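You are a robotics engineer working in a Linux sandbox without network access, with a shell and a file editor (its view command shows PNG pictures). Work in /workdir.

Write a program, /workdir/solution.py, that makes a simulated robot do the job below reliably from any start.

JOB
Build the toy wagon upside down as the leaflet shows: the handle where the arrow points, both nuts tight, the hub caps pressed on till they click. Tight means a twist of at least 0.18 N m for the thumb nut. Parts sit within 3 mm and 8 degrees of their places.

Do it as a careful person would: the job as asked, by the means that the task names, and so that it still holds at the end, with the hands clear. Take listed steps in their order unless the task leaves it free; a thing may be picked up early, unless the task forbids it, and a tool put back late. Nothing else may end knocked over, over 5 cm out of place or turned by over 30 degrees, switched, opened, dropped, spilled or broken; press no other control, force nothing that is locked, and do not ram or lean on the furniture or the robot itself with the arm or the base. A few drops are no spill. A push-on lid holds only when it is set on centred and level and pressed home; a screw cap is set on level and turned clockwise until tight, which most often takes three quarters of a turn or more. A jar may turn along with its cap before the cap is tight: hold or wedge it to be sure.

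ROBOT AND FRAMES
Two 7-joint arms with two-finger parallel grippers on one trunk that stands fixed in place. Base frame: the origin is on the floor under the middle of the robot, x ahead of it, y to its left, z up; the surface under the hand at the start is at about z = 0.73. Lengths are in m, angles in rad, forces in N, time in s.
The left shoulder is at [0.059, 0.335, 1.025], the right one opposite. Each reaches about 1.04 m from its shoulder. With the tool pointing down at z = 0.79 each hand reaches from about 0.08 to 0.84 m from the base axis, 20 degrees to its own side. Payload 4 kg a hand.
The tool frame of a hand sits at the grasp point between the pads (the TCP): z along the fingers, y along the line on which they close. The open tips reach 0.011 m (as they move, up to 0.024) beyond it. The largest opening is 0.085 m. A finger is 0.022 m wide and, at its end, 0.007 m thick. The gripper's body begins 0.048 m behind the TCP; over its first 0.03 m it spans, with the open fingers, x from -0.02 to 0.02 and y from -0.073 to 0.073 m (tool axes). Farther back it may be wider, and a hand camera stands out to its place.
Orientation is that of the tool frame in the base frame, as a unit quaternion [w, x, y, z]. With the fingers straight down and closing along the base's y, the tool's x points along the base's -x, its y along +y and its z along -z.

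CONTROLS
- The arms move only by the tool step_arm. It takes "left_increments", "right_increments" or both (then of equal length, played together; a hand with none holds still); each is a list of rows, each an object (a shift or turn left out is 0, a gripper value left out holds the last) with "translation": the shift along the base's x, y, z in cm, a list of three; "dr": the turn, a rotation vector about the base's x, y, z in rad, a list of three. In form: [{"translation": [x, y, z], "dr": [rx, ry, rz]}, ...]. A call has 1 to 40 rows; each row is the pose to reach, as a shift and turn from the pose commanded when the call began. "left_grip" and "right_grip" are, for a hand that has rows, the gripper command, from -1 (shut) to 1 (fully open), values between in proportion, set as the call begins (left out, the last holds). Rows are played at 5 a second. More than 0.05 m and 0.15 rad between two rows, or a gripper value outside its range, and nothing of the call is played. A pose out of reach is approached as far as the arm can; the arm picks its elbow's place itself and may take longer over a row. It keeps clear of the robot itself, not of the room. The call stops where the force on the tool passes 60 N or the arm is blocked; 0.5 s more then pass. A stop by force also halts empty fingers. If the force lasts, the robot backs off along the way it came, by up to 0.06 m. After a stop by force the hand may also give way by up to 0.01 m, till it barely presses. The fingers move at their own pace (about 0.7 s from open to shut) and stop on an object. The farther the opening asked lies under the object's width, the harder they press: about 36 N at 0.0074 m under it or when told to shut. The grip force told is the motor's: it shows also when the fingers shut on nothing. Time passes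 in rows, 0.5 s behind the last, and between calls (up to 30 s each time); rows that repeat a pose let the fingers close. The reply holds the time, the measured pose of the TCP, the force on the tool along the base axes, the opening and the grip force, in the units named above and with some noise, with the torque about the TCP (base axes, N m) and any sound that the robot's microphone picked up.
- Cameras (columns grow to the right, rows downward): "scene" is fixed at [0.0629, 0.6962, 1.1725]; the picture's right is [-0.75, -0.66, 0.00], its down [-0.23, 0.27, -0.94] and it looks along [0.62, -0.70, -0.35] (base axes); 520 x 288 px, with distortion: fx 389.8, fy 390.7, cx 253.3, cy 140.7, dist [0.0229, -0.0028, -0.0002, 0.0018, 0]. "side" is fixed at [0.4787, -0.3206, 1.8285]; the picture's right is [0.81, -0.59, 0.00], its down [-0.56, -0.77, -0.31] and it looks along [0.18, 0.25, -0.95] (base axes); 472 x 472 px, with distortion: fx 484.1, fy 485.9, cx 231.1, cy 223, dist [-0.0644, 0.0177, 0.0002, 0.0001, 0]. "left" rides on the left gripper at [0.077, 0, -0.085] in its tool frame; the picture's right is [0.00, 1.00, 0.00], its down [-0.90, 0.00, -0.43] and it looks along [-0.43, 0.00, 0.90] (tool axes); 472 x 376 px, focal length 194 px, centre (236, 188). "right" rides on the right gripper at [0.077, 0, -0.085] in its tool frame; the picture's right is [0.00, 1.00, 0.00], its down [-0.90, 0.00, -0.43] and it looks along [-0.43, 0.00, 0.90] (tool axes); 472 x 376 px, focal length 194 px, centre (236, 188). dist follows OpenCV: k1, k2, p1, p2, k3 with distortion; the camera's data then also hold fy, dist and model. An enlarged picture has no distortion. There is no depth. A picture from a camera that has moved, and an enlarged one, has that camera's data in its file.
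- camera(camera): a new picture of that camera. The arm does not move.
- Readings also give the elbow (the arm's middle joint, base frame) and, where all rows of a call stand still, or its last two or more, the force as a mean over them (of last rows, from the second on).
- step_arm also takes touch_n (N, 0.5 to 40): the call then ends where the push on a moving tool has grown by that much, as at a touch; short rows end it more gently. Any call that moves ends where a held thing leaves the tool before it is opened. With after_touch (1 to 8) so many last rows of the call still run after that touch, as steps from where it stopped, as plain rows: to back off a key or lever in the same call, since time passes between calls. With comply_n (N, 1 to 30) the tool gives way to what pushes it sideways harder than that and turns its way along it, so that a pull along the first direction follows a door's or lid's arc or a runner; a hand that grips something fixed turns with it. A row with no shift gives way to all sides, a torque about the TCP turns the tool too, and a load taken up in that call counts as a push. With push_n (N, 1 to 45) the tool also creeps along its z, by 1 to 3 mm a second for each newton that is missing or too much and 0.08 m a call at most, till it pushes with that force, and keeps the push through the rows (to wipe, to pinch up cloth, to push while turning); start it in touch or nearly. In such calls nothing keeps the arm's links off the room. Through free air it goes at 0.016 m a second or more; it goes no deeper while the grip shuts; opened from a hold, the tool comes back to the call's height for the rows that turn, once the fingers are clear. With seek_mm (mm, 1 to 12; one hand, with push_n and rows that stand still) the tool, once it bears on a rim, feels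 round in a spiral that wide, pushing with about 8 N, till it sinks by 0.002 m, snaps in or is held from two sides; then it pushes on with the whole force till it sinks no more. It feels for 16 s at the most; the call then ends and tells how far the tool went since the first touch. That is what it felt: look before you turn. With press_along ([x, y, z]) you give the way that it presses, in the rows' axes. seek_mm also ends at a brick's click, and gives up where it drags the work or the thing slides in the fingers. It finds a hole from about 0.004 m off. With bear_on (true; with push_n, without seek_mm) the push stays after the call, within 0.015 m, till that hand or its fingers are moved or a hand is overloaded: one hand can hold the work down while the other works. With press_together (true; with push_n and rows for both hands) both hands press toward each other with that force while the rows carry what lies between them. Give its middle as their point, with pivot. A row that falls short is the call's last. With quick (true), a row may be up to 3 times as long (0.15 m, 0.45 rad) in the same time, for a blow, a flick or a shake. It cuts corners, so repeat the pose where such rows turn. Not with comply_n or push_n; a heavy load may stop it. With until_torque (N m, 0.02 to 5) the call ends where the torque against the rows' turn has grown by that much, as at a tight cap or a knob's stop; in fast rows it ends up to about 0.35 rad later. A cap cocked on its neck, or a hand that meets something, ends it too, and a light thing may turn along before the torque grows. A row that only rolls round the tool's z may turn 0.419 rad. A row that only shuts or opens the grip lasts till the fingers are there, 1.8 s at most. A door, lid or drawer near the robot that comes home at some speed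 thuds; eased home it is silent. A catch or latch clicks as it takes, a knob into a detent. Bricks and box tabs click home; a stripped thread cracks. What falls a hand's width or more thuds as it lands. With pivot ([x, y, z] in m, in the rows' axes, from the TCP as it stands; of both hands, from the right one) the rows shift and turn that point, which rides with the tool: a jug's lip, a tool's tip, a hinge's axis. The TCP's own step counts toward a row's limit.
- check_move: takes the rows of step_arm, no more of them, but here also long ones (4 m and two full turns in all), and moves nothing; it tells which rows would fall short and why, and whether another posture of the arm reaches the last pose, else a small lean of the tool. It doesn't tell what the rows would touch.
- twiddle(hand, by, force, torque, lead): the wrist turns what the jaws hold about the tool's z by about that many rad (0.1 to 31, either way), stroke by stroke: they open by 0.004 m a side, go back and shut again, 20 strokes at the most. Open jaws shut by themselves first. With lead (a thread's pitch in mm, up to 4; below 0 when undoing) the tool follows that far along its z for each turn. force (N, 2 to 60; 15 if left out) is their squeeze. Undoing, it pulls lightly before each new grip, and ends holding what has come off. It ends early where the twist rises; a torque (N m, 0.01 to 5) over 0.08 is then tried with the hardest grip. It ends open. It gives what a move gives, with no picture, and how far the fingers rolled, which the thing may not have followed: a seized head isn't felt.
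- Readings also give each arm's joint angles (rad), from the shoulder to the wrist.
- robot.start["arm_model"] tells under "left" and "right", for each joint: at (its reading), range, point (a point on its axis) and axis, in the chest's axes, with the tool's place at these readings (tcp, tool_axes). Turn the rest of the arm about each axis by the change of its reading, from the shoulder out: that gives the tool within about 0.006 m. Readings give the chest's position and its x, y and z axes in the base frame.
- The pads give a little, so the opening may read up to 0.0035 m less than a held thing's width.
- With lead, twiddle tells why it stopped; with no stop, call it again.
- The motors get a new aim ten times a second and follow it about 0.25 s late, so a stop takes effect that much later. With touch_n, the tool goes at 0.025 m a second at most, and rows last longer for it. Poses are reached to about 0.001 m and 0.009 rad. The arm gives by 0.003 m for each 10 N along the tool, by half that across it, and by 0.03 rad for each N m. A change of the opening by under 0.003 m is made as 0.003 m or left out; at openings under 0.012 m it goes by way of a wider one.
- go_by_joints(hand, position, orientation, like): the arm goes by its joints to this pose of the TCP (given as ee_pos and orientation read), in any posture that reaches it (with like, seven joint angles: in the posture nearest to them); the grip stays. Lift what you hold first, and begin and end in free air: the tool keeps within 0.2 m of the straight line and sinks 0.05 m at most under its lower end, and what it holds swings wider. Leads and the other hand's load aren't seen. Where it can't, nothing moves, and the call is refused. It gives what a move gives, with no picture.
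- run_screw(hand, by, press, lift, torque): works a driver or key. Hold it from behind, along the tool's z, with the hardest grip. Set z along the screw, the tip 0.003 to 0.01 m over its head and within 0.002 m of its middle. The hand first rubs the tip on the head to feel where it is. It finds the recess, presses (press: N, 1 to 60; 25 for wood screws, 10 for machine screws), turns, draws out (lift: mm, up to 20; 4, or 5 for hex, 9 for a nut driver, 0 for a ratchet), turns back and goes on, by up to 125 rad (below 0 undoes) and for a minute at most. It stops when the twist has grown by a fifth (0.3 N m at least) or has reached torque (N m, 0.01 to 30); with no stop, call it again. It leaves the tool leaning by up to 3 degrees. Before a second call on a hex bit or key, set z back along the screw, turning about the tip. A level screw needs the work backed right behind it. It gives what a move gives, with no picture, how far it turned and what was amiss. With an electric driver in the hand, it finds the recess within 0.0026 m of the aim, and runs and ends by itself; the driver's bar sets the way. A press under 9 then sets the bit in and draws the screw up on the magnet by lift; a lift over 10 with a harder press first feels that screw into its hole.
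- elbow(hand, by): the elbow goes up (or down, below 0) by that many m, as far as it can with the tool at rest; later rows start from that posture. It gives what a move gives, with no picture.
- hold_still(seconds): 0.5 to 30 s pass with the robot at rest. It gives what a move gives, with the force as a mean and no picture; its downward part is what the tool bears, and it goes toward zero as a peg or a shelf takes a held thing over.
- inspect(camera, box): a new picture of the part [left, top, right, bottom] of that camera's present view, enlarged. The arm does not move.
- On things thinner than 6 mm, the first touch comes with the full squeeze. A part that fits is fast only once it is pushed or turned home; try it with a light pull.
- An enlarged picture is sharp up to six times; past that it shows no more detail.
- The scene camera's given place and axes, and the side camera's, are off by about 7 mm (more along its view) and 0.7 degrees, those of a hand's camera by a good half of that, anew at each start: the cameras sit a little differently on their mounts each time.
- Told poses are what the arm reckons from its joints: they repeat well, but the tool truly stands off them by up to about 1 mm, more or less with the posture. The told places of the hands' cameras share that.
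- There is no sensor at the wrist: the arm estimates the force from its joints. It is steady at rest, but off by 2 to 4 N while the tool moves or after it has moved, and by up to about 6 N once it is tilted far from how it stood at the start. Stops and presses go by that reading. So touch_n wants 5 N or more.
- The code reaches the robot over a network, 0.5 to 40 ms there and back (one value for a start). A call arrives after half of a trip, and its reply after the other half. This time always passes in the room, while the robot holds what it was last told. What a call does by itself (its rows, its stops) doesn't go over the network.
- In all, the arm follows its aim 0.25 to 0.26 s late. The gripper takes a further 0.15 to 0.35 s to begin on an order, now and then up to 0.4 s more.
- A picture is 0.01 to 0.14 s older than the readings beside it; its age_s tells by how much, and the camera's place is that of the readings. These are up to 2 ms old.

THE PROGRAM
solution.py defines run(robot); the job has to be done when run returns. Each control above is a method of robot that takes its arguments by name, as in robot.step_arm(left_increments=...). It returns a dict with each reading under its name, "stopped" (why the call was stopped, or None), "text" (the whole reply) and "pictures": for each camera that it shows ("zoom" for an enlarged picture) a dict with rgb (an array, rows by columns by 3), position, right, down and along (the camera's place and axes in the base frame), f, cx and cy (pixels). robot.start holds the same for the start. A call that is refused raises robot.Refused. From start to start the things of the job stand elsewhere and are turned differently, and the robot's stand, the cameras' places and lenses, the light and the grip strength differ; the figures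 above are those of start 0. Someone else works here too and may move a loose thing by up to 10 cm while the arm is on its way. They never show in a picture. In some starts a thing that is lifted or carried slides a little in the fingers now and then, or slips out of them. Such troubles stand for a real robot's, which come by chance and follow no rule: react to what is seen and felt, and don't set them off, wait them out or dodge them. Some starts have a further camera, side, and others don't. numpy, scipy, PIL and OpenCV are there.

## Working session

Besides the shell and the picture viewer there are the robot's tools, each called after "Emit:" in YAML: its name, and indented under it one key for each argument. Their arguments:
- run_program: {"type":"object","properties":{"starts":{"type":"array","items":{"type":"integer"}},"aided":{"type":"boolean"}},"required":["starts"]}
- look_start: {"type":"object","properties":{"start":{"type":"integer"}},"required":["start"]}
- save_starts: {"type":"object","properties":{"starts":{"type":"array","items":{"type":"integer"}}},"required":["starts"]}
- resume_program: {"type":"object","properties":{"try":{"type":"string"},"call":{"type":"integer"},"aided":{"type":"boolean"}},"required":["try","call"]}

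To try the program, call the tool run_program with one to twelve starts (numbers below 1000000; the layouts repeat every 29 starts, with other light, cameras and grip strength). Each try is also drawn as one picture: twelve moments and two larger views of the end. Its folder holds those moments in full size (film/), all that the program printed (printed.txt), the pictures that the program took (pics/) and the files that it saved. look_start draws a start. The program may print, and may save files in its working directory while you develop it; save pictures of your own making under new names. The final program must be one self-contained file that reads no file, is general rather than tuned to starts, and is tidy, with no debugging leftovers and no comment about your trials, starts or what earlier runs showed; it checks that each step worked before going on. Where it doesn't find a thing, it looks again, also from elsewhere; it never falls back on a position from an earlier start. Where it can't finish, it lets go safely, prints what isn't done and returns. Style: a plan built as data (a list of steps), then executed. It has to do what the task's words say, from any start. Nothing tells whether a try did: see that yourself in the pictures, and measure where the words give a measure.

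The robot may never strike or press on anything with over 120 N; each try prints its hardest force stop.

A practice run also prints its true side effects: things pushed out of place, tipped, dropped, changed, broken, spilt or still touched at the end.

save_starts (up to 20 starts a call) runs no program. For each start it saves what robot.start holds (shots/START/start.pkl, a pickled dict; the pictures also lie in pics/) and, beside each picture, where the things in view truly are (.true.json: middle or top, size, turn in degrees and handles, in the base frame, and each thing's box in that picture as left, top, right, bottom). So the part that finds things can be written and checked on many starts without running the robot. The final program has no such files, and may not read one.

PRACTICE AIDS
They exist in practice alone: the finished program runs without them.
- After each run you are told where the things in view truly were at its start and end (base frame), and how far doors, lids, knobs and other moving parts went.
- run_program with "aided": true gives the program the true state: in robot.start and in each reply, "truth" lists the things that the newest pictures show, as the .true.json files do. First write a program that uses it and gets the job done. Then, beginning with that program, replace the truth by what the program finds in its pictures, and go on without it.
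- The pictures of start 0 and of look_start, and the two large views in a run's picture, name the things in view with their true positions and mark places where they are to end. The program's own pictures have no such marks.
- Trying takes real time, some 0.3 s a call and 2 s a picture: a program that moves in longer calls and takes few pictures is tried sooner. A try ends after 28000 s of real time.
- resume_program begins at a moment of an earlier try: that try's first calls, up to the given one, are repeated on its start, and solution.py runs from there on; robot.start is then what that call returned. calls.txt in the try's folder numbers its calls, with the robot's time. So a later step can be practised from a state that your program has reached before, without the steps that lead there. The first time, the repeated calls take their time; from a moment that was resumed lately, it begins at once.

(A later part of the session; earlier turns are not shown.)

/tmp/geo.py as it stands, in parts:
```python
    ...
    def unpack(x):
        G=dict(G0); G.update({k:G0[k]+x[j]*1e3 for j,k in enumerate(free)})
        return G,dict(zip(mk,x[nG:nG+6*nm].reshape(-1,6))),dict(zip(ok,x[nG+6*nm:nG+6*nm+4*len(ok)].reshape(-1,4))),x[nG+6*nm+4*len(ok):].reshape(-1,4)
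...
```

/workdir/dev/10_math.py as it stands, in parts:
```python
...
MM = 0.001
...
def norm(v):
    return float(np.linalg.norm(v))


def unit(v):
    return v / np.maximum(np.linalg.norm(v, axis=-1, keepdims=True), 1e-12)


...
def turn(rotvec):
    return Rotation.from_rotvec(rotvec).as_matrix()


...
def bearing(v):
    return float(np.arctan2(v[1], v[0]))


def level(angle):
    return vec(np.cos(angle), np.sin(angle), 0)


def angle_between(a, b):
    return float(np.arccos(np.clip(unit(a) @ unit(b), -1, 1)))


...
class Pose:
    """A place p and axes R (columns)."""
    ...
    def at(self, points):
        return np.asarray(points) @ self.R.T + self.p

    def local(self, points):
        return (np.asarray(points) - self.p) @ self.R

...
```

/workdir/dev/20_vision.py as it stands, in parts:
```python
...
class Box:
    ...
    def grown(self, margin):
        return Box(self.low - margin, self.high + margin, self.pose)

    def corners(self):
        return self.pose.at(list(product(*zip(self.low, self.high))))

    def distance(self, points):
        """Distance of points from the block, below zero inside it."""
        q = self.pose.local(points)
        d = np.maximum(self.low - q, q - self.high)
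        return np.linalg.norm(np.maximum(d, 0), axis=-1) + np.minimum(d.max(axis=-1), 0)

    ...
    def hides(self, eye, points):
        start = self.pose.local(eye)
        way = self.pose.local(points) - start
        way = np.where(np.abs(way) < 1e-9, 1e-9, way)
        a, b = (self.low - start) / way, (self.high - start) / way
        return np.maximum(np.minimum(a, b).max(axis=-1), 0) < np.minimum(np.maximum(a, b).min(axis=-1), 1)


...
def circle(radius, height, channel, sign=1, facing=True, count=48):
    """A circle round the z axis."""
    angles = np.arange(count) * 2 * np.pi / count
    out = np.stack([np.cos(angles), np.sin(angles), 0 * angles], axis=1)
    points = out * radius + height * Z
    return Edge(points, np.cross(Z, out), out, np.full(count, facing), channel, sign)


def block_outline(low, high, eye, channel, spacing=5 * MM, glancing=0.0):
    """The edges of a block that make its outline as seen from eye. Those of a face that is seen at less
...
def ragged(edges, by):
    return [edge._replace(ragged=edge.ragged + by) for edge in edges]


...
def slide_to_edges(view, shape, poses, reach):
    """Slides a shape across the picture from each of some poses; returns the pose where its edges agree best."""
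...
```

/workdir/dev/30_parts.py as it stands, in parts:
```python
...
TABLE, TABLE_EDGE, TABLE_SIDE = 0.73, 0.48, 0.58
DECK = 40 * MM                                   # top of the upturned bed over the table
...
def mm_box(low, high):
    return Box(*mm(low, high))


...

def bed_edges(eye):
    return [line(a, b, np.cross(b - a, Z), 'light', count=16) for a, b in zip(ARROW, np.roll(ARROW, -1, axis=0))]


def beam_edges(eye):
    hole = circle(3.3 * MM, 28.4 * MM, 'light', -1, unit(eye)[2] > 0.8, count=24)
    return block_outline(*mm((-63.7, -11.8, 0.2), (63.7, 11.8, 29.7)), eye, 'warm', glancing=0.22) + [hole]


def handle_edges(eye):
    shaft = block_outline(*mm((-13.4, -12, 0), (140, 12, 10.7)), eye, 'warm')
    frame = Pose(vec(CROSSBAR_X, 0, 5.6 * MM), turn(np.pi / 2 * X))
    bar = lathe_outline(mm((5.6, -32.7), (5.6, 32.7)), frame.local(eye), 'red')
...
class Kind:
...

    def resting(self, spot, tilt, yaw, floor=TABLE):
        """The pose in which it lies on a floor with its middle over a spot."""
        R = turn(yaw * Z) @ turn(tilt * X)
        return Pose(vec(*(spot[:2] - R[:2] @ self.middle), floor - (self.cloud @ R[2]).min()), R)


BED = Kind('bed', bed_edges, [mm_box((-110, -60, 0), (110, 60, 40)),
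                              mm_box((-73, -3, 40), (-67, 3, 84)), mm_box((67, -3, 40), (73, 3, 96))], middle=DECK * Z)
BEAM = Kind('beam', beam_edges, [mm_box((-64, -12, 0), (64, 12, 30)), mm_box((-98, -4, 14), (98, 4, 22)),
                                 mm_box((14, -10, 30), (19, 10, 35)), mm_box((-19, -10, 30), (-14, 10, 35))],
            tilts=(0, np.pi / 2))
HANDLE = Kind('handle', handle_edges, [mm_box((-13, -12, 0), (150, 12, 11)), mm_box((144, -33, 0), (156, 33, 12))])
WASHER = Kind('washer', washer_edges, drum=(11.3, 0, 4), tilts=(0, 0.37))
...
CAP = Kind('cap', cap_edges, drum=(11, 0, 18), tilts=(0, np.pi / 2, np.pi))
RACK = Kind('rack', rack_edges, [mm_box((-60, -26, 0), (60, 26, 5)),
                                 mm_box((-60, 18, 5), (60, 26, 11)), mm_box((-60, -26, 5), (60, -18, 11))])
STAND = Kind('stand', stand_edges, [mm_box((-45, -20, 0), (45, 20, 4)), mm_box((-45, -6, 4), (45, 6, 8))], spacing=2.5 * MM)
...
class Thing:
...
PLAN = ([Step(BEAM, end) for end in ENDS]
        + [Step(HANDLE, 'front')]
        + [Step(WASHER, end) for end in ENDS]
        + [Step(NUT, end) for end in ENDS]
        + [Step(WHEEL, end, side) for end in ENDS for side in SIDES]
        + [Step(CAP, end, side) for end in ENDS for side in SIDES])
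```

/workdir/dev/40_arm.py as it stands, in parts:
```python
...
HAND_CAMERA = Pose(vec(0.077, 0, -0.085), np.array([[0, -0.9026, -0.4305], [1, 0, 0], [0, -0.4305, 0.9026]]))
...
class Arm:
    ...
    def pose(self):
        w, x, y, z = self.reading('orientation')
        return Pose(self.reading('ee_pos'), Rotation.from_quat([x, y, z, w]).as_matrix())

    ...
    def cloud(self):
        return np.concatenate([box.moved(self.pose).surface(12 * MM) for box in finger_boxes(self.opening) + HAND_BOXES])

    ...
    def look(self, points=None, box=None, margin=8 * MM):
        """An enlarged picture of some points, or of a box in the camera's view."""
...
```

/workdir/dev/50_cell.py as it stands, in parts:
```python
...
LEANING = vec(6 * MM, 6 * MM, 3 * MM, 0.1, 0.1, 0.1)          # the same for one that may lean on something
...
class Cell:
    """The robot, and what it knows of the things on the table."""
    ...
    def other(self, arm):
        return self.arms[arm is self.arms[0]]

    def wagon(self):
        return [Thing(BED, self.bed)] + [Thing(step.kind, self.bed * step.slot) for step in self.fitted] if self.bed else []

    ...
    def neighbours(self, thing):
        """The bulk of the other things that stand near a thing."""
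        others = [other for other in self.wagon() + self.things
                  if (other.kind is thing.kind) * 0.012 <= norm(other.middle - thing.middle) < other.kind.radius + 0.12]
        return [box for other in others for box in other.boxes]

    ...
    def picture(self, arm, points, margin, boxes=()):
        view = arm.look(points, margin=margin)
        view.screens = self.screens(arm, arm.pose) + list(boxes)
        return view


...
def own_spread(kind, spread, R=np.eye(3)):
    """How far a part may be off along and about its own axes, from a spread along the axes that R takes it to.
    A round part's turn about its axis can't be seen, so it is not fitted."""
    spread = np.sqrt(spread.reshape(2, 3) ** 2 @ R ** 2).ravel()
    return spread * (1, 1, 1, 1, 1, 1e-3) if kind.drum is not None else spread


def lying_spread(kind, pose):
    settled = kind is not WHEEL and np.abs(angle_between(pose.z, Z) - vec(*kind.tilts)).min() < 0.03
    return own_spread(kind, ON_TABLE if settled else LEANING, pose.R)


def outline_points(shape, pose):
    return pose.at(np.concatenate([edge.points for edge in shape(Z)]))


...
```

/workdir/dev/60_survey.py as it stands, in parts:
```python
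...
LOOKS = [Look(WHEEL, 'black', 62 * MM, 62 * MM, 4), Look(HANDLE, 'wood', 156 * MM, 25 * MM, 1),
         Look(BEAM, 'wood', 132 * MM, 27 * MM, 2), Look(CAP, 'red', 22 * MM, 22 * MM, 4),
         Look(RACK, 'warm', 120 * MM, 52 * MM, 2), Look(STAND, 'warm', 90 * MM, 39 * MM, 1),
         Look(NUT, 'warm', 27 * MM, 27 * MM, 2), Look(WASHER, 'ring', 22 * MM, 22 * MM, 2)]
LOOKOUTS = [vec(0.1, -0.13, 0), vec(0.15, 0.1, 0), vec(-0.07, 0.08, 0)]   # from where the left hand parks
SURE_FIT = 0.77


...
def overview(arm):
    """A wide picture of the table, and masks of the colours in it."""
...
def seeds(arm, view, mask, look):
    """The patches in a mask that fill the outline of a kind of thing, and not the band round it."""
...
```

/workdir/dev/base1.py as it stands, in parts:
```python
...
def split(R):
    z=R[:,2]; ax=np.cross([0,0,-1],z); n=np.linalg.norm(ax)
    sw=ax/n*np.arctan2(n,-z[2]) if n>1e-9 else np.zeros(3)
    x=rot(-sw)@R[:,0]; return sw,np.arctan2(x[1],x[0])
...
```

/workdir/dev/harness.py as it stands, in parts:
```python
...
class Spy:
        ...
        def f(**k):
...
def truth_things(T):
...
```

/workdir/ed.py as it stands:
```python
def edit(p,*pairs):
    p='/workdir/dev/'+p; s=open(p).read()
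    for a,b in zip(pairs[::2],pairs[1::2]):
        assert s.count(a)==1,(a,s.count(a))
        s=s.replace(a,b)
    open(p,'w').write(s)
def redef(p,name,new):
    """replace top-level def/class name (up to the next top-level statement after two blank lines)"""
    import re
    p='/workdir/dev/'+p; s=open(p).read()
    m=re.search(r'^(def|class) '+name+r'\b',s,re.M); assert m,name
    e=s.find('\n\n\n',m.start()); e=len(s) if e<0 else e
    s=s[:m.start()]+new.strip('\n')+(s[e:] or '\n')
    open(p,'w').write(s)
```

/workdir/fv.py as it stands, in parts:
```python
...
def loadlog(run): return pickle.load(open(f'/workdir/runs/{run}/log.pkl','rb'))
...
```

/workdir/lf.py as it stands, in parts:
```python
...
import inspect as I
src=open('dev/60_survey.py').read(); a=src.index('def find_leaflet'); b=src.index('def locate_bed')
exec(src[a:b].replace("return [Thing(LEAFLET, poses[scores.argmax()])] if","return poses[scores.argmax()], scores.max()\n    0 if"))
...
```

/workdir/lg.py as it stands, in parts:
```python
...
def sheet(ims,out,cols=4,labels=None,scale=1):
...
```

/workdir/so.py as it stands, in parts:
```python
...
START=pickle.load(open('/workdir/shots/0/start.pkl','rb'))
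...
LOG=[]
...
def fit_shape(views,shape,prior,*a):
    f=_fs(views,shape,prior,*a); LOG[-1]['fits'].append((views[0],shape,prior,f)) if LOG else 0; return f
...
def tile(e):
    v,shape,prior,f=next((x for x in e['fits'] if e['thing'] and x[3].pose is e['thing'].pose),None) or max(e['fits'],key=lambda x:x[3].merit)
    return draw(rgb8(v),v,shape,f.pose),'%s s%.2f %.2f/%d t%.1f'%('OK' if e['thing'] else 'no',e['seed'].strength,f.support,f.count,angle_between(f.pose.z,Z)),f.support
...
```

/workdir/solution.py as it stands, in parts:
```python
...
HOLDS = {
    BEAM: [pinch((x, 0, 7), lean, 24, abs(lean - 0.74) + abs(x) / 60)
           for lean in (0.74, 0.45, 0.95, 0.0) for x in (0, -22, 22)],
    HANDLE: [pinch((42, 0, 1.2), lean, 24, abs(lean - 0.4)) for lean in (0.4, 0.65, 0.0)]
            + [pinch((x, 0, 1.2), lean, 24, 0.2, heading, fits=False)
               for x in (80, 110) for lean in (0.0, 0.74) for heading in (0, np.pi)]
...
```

```bash
cd /workdir && for d in runs/027_*; do echo "== ${d##*start}"; grep -n ' ov.*\(ODD [^b]\|ODD beam\|MISSING\|TILTED\)' $d/out.txt | sed 's/ ov.*bias \[[^]]*\]//; s/  */ /g' | python3 -c "
import sys,re
seen=set()
for l in sys.stdin:
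    no,t=l.strip().split(':',1); t=re.sub(r'(\d)\.\d?',r'\1',t); key=re.sub(r'\[[^]]*\]|err \d+|\d\b','',t)
    if key not in seen: seen.add(key); print(no,t[:150])
" | head -6; done; cat so.py
```

```text
== 100
538  TILTED cap [597 234 741 ] 90
613  TILTED cap [597 234 741 ] 90 TILTED cap [ 605 -221 741] 90
== 88
577  TILTED cap [556 183 739 ] 180
711  TILTED cap [556 183 739 ] 180 ODD cap [833 -17 739] err 310 tilt 99/90 TILTED cap [833 -17 739] 99
== 89
139  ODD beam [637 89 745] err 9 tilt 1/20
295  MISSING {'beam': 1}
== 90
131  TILTED beam [550 119 741] 90
429  TILTED beam [550 119 742 ] 90 ODD cap [ 581 -222 739 ] err 2 tilt 0/180
444  TILTED beam [550 119 742 ] 90 TILTED cap [ 638 -248 739 ] 180
== 91
47  ODD wheel [ 718 -275 760] err 4 tilt 90/90 ODD washer [ 848 -297 739] err 5 tilt 0/0 ODD washer [ 844 -247 739] err 4 tilt 0/0
235  ODD wheel [ 718 -275 760] err 4 tilt 90/90 ODD washer [ 844 -247 739] err 4 tilt 0/0
275  ODD wheel [ 718 -275 760] err 4 tilt 90/90
355  MISSING {'nut': 1} ODD wheel [ 718 -275 760] err 4 tilt 90/90
415  ODD wheel [ 718 -275 760] err 4 tilt 90/90 ODD nut [690 -30 777] err 37 tilt 5/0
602  MISSING {'nut': 1}
== 92
196  MISSING {'handle': 1}
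576  ODD handle [774 33 736 ] err 10 tilt 0/16
778  ODD wheel [ 693 -156 752] err 10 tilt 15/165 TILTED wheel [ 693 -156 752] 15
843  TILTED wheel [ 732 -169 750] 1
906  TILTED wheel [ 699 -103 758 ] 51
974  TILTED wheel [ 697 -103 757] 45
== 93
149  TILTED beam [551 116 741] 90
412  TILTED beam [552 115 742 ] 90 TILTED cap [ 550 -262 741 ] 90
== 95
147  ODD beam [800 22 744] err 3 tilt 0/90
162  TILTED beam [801 19 741] 90
407  TILTED beam [801 19 741] 90 TILTED cap [ 540 -246 741 ] 90
== 96
208  MISSING {'handle': 1}
411  MISSING {'handle': 1, 'washer': 1}
818  MISSING {'handle': 1} TILTED cap [645 149 741 ] 90
1009  MISSING {'handle': 1} TILTED cap [645 149 741 ] 90 TILTED cap [563 -91 741 ] 90
== 97
198  ODD handle [761 39 737] err 9 tilt 5/16
550  TILTED wheel [683 148 739] 0
875  TILTED wheel [683 148 739] 0 TILTED cap [ 651 -197 741 ] 90
== 98
196  MISSING {'handle': 1}
1068  TILTED cap [592 284 741 ] 90
== 99
591  TILTED cap [640 157 739 ] 180
"""Offline survey on mosaics."""
exec(open('/workdir/fv.py').read().split("if __name__")[0])
H=open('/workdir/dev/harness.py').read(); exec(H[H.index('def truth_things'):H.index('def truth_survey')])
import copy,time,os
START=pickle.load(open('/workdir/shots/0/start.pkl','rb'))
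class R:
    start=START
    def inspect(s,camera,box):
        e=s.entry[camera=='right']; l,t,r,b=box
        W,Hh=472,376; k=min(W/(r-l),Hh/(b-t)); w,h=int(round((r-l)*k)),int(round((b-t)*k))
        whole=unpack(e['view']); f0=194.0
        # the base camera: focal length from the tiles
        t0=unpack(e['tiles'][0][1]); k0=t0.size[1]/e.get('tile_h',96); f0=t0.f/k0; c0=(t0.centre+.5)/k0+e['tiles'][0][0]
        f=f0*k; c=(c0-(l,t))*k
        if (r-l)>300: v=whole; rgb=v.rgb; f=v.f; c=v.centre+.5
        else:
            gx,gy=np.meshgrid(np.arange(w,dtype='f4'),np.arange(h,dtype='f4')); rgb=None
            for v in [whole]+[unpack(x[1]) for x in e['tiles']]:
                mx=((gx+.5-c[0])/f*v.f+v.centre[0]).astype('f4'); my=((gy+.5-c[1])/f*v.f+v.centre[1]).astype('f4')
                im=cv2.remap(v.rgb,mx,my,cv2.INTER_LINEAR,borderMode=cv2.BORDER_REPLICATE)
                if rgb is None: rgb=im
                else:
                    m=(mx>=-.5)&(my>=-.5)&(mx<=v.size[0]-.5)&(my<=v.size[1]-.5); rgb[m]=im[m]
        P=whole.told; s.n+=1
        return {'pictures':{'zoom':dict(rgb=rgb,f=f,cx=c[0],cy=c[1],position=P.p,right=P.x,down=P.y,along=P.z)}}
def mosaics():
    return [(os.path.basename(os.path.dirname(f)),k) for f in sorted(glob.glob('/workdir/runs/*/mosaic.pkl')) for k in range(len(pickle.load(open(f,'rb'))))]
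def setup(run,k):
    r=R(); r.n=0; r.entry=pickle.load(open(f'/workdir/runs/{run}/mosaic.pkl','rb'))[k]; cell=Cell(r); cell.readings=dict(r.start); cell.park=lambda a:None
    for arm,s in zip(cell.arms,r.entry):
        q=Rotation.from_matrix(s['tool'][1]).as_quat(); cell.readings.update({arm.name+'_ee_pos':s['tool'][0],arm.name+'_orientation':[q[3],*q[:3]],arm.name+'_grip_width':s['opening']})
        arm.calibrated=True; arm.mount=s['mount']; arm.move=lambda *a:None
    cell.raw=list({(t['name'],tuple(t['centre'])):t for s in r.entry for t in s['truth']}.values())
    cell.truth=truth_things(cell.raw)
    return cell
def report(cell):
    out=[]
    for t in cell.wagon()[:1]+cell.things:
        c=[o for o in cell.raw if o['name'].endswith(t.kind.name)]
        if c:
            mid=t.pose.at((t.kind.cloud.min(0)+t.kind.cloud.max(0))/2) if t.kind in (HANDLE,) else t.middle
            o=min(c,key=lambda o:norm(vec(*o['centre'])-mid)); tilt=np.degrees(angle_between(t.pose.z,Z))
            out.append('%s %.1f'%(t.kind.name,1000*norm((vec(*o['centre'])-mid)[:2]))+(' t%.0f/%.0f'%(tilt,o['tilt']) if abs(tilt-o['tilt'])>5 else ''))
        else: out.append(t.kind.name+str((t.pose.p[:2]*1000).round().astype(int)))
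    return 'MISSING %s '%{l.kind.name:missing(cell,l) for l in LOOKS if missing(cell,l)}+' '.join(out)
def offline(run,k):
    cell=setup(run,k); globals()['LOOKOUTS']=[]
    t0=time.time(); survey(cell); print(run,k,'%.0fs'%(time.time()-t0),'pics',cell.robot.n,report(cell))
    return cell
LOG=[]
_fs=fit_shape; _id=identify
def fit_shape(views,shape,prior,*a):
    f=_fs(views,shape,prior,*a); LOG[-1]['fits'].append((views[0],shape,prior,f)) if LOG else 0; return f
def identify(cell,seed,kind):
    LOG.append(dict(kind=kind,seed=seed,fits=[])); r=LOG[-1]['thing']=_id(cell,seed,kind); return r
def tile(e):
    v,shape,prior,f=next((x for x in e['fits'] if e['thing'] and x[3].pose is e['thing'].pose),None) or max(e['fits'],key=lambda x:x[3].merit)
    return draw(rgb8(v),v,shape,f.pose),'%s s%.2f %.2f/%d t%.1f'%('OK' if e['thing'] else 'no',e['seed'].strength,f.support,f.count,angle_between(f.pose.z,Z)),f.support
#MAIN
if __name__=='__main__':
    M=mosaics(); I=[a for a in sys.argv[1:] if a[0].isdigit()]; K=[a for a in sys.argv[1:] if not a[0].isdigit()]
    import multiprocessing as mp
    def job(i):
        del LOG[:]; offline(*M[i]); sys.stdout.flush(); return [(e['kind'].name,bool(e['thing']),e['thing'] and round(angle_between(e['thing'].pose.z,Z),1),M[i],tile(e)) for e in LOG if e['fits']]
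    cv2.setNumThreads(1)
    with mp.Pool(2) as P: out=sum(P.map(job,idxs(I[0]) if I else range(len(M)),1),[])
    pickle.dump(out,open('/tmp/tiles.pkl','wb'))
```

```bash
cd /workdir && python - <<'E'
from ed import *
edit('30_parts.py','''    def resting(self, spot, tilt, yaw, floor=TABLE):
        """The pose in which it lies on a floor with its middle over a spot."""
        R = turn(yaw * Z) @ turn(tilt * X)
''','''    def resting(self, spot, tilt, yaw, floor=TABLE, slope=0.0):
        """The pose in which it lies on a floor with its middle over a spot, its x rising at a slope."""
        R = turn(yaw * Z) @ turn(-slope * Y) @ turn(tilt * X)
''')
redef('30_parts.py','beam_edges','''
def beam_edges(eye):
    body = mm_box((-63.7, -11.8, 0.2), (63.7, 11.8, 29.7))
    hole = circle(3.3 * MM, 28.4 * MM, 'light', -1, unit(eye)[2] > 0.8, count=24)
    ribs = [edge._replace(facing=edge.facing & ~body.grown(MM).hides(eye, 2 * edge.points - eye))
            for rib in RIBS if abs(unit(eye)[1]) > 0.7 for edge in block_outline(rib.low, rib.high, eye, 'warm')]
    return block_outline(body.low, body.high, eye, 'warm', glancing=0.22) + [hole] + ribs
''')
edit('30_parts.py','''def bed_edges(eye):''','''RIBS = [mm_box((14 * side, -10, 30), (19 * side, 10, 35)) for side in (1, -1)]   # on a beam, to either side of its hole


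def bed_edges(eye):''',
'''mm_box((-98, -4, 14), (98, 4, 22)),
                                 mm_box((14, -10, 30), (19, 10, 35)), mm_box((-19, -10, 30), (-14, 10, 35))],''','''mm_box((-98, -4, 14), (98, 4, 22))] + RIBS,''')
redef('60_survey.py','identify','''
def on_ray(seed, height):
    """Where a thing at a height would be to show as a seed."""
    eye = (seed.arm.pose * HAND_CAMERA).p
    return seed.spot + (eye - seed.spot) * (height - seed.spot[2]) / (eye[2] - seed.spot[2])


def likely_poses(seed, kind, tilt, floor=TABLE, slope=0.0):
    """Groups of like poses in which a thing would show as a seed."""
    if kind.drum is None:
        drift = np.tan(slope) * (on_ray(seed, 1) - on_ray(seed, 0))
        fans = [bearing(level(seed.yaw + end) + drift) + np.arange(-3, 4) * 0.04 for end in (0, np.pi)]
    else:
        fans = [[0.0]] if abs(np.sin(tilt)) < 0.1 else np.arange(36).reshape(6, 6) * np.pi / 18
    spot = on_ray(seed, kind.resting(seed.spot, tilt, 0, floor, slope).at(kind.middle)[2])
    return [[kind.resting(spot, tilt, yaw, floor, slope) for yaw in fan] for fan in fans]


def lies(cell, seed, kind):
    """How a thing can lie at a seed, on the table or on what else is there: its tilts, each with its floor."""
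    things = cell.wagon() + cell.things
    shelves = [box for thing in things if kind in HOLDS and thing.kind in (BED, RACK, STAND) for box in thing.boxes
               if box.high[2] <= DECK and box.distance(on_ray(seed, TABLE + box.high[2])) < MM]
    top = TABLE + max((box.high[2] for box in shelves), default=0)
    bottom = TABLE + max((box.high[2] for box in shelves if box.low[2] == 0), default=0)   # past rails and ridges
    if kind is WASHER and not any(box.distance(on_ray(seed, top)) < kind.radius and box.corners()[:, 2].max() > top + MM
                                  for thing in things for box in thing.boxes):
        return [(0.0, top)]   # there is nothing for it to lean on
    return [(tilt, top if abs(np.sin(tilt)) < 0.1 else bottom) for tilt in kind.tilts]


def identify(cell, seed, kind):
    """Looks closely at a seed; returns the thing of that kind if it is there, however it lies, or None."""
    def shape(eye):
        return ragged(kind.edges(eye), (0.3 * MM + 0.006 * kind.radius) * (kind is not BED))

    def unusual(fit):
        return abs(angle_between(fit.pose.z, Z) - kind.tilts[0]) > 0.1

    def rating(fit):
        return fit.merit - 16 * unusual(fit)

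    def best_of(groups):
        priors = [slide_to_edges(view, shape, group, 7 * MM + 0.08 * max(np.ptp(points, axis=0))) for group in groups]
        fit = max((fit_shape([view], shape, prior, lying_spread(kind, prior), 0) for prior in priors), key=rating)
        return max(fit, fit_shape([view], shape, fit.pose, lying_spread(kind, fit.pose), 10 * MM), key=rating)

    ways = lies(cell, seed, kind)
    groups = [group for way in ways for group in likely_poses(seed, kind, *way)]
    points = np.concatenate([outline_points(kind.edges, pose) for group in groups for pose in group[::6]])
    margin = (10 + 12 * (kind in (BEAM, HANDLE))) * MM
    view = cell.picture(seed.arm, points, margin, [] if kind is BED else cell.neighbours(Thing(kind, groups[0][0])))
    fit = best_of(groups)
    others = [fit_shape([view], shape, fit.pose, own_spread(kind, LEANING, fit.pose.R), 0)] * (kind in HOLDS and len(groups) > 1)
    if kind in (BEAM, HANDLE) and fit.support < 0.95 and seed.strength > 0.3:
        others.append(best_of([group for tilt, slope in product(kind.tilts, SLOPES)
                               for group in likely_poses(seed, kind, tilt, slope=slope)]))
    fit = max((other for other in others if other.support > max(fit.support + 0.1, 0.85)), key=rating, default=fit)
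    thing = Thing(kind, fit.pose, seed)
    doubt = 0.05 * unusual(fit) + 0.2 * sum(miss.kind is kind and norm(miss.middle - thing.middle) < 0.015 for miss in cell.misses)
    shown = fit.count / sum(edge.facing.sum() for edge in shape(fit.pose.local(view.camera.p)))
    return thing if fit.support > SURE_FIT + doubt and shown > 0.35 else None
''')
edit('60_survey.py','SURE_FIT = 0.77\n','SLOPES = (-0.6, -0.45, -0.3, -0.15, 0.15, 0.3, 0.45, 0.6)   # of a long part with one end on something\nSURE_FIT = 0.77\n')
E
cat > li.py <<'E'
"""li.py: identify again on stored pictures"""
exec(open('so.py').read().split("#MAIN")[0])
import re
def again(run,line,kind):
    L=loadlog(run); txt=open(f'runs/{run}/out.txt').read().split('\n'); n=int(re.search(r'ov(\d+)',next(l for l in txt[line-1:] if ' ov' in l)).group(1))
    S=L['surveys'][n:n+2]; T=[t for s in S for t in s['truth']]; look=next(l for l in LOOKS if l.kind is kind)
    t=max((t for t in T if t['name'].endswith(kind.name) and abs(t['centre'][2]-.7875)>.002),key=lambda t:t['tilt'])
    e=next(e for e in L['ids'] if e['call']>S[0]['call'] and e['kind']==kind.name and norm((Thing(kind,Pose(*e['pose'])).middle-t['centre'])[:2])<.05)
    k=int(e['view']['told'][0][1]<0)
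    class Q:
        start=START
        def inspect(s,camera,box):
            v=unpack(S[k]['view'] if box[2]-box[0]>350 else e['view']); P=v.told
            return {'pictures':{'zoom':dict(rgb=v.rgb,f=v.f,cx=v.centre[0]+.5,cy=v.centre[1]+.5,position=P.p,right=P.x,down=P.y,along=P.z)}}
    cell=Cell(Q()); cell.readings=dict(START); arm=cell.arms[k]; s=S[k]
    q=Rotation.from_matrix(s['tool'][1]).as_quat(); cell.readings.update({arm.name+'_ee_pos':s['tool'][0],arm.name+'_orientation':[q[3],*q[:3]],arm.name+'_grip_width':s['opening']}); arm.mount=s['mount']
    cell.bed=next(x.pose for x in truth_things(T) if x.kind is BED); cell.fitted=[PLAN[i] for i in s['fitted']]
    view,masks=overview(arm); arm.gain=np.ones(3); seed=min(seeds(arm,view,masks[look.colour],look),key=lambda s:norm(on_ray(s,t['centre'][2])-t['centre']))
    t0=time.time(); r=identify(cell,seed,kind); im,lab,_=tile(LOG[-1])
    print(run,lab,'%.0fs'%(time.time()-t0),'true',t['centre'],t['yaw'],t['tilt'],r and (r.pose.at((kind.cloud.min(0)+kind.cloud.max(0))/2).round(3).tolist(),round(np.degrees(r.pose.yaw)),round(np.degrees(angle_between(r.pose.z,Z)))),
       sorted([(round(f[3].merit),round(f[3].support,2),round(np.degrees(angle_between(f[3].pose.z,Z)))) for f in LOG[-1]['fits']])[::-1][:7])
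    return im,run+' '+lab
C=[('027_start89',139,BEAM),('027_start90',131,BEAM),('027_start93',149,BEAM),('027_start95',147,BEAM),('027_start92',196,HANDLE),('027_start96',208,HANDLE),('027_start97',198,HANDLE),('027_start98',196,HANDLE),('027_start90',429,CAP)]
O=[again(*c) for c in C]; sheet([o[0] for o in O],'/tmp/a.png',3,[o[1] for o in O],1.1)
E
OMP_NUM_THREADS=1 python li.py
```

```text
027_start89 OK s0.59 1.00/65 t0.3 4s true [0.632, 0.097, 0.769] -98.0 20 ([0.63, 0.099, 0.772], 82, 19) [(65, 1.0, 20), (65, 1.0, 20), (65, 1.0, 19), (65, 1.0, 19), (65, 1.0, 19), (47, 1.0, 1), (41, 0.86, 10)]
027_start90 OK s0.30 0.96/98 t1.6 1s true [0.552, 0.117, 0.742] -153.0 90 ([0.551, 0.117, 0.742], 27, 90) [(90, 0.96, 90), (90, 0.96, 90), (80, 0.92, 91), (28, 0.64, 90), (2, 0.51, 0), (2, 0.51, 0)]
027_start93 OK s0.59 0.90/102 t1.6 4s true [0.552, 0.118, 0.742] -30.0 90 ([0.553, 0.118, 0.742], 150, 90) [(82, 0.9, 90), (82, 0.9, 90), (72, 0.95, 91), (68, 0.93, 90), (46, 0.79, 0), (46, 0.79, 0), (42, 0.76, 10)]
027_start95 OK s0.55 0.94/90 t1.6 4s true [0.799, 0.02, 0.742] -121.0 90 ([0.8, 0.02, 0.742], -121, 90) [(80, 0.94, 90), (80, 0.94, 90), (62, 0.97, 89), (56, 0.84, 90), (56, 0.84, 90), (56, 0.84, 90), (48, 0.86, 0)]
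027_start92 OK s0.47 0.99/141 t0.3 2s true [0.765, 0.045, 0.759] -66.0 17 ([0.764, 0.045, 0.759], 24, 18) [(139, 0.99, 18), (139, 0.99, 18), (67, 0.8, 12), (54, 0.69, 24), (45, 0.7, 1), (39, 0.67, 0), (39, 0.67, 0)]
027_start96 no s0.29 0.41/105 t0.0 0s true [0.741, -0.014, 0.812] -90.0 9 None [(-19, 0.41, 0), (-29, 0.36, 4), (-65, 0.18, 0), (-96, 0.18, 0)]
027_start97 OK s0.47 0.99/148 t0.3 2s true [0.769, 0.035, 0.757] -53.0 16 ([0.769, 0.035, 0.759], 37, 16) [(146, 0.99, 16), (146, 0.99, 16), (94, 0.84, 12), (62, 0.71, 23), (55, 0.7, 6), (53, 0.69, 5), (35, 0.63, 18)]
027_start98 OK s0.54 0.98/148 t0.4 2s true [0.746, 0.079, 0.767] -90.0 24 ([0.745, 0.08, 0.77], 0, 24) [(142, 0.98, 24), (142, 0.98, 24), (66, 0.74, 20), (26, 0.61, 13), (24, 0.61, 38), (18, 0.56, 33), (12, 0.55, 13)]
027_start90 OK s0.79 0.97/64 t0.0 1s true [0.581, -0.224, 0.739] 118.0 180 ([0.582, -0.222, 0.739], 0, 0) [(76, 0.97, 180), (60, 0.97, 0), (60, 0.97, 0), (60, 0.97, 0), (41, 0.82, 90), (33, 0.76, 90), (31, 0.75, 90)]
```

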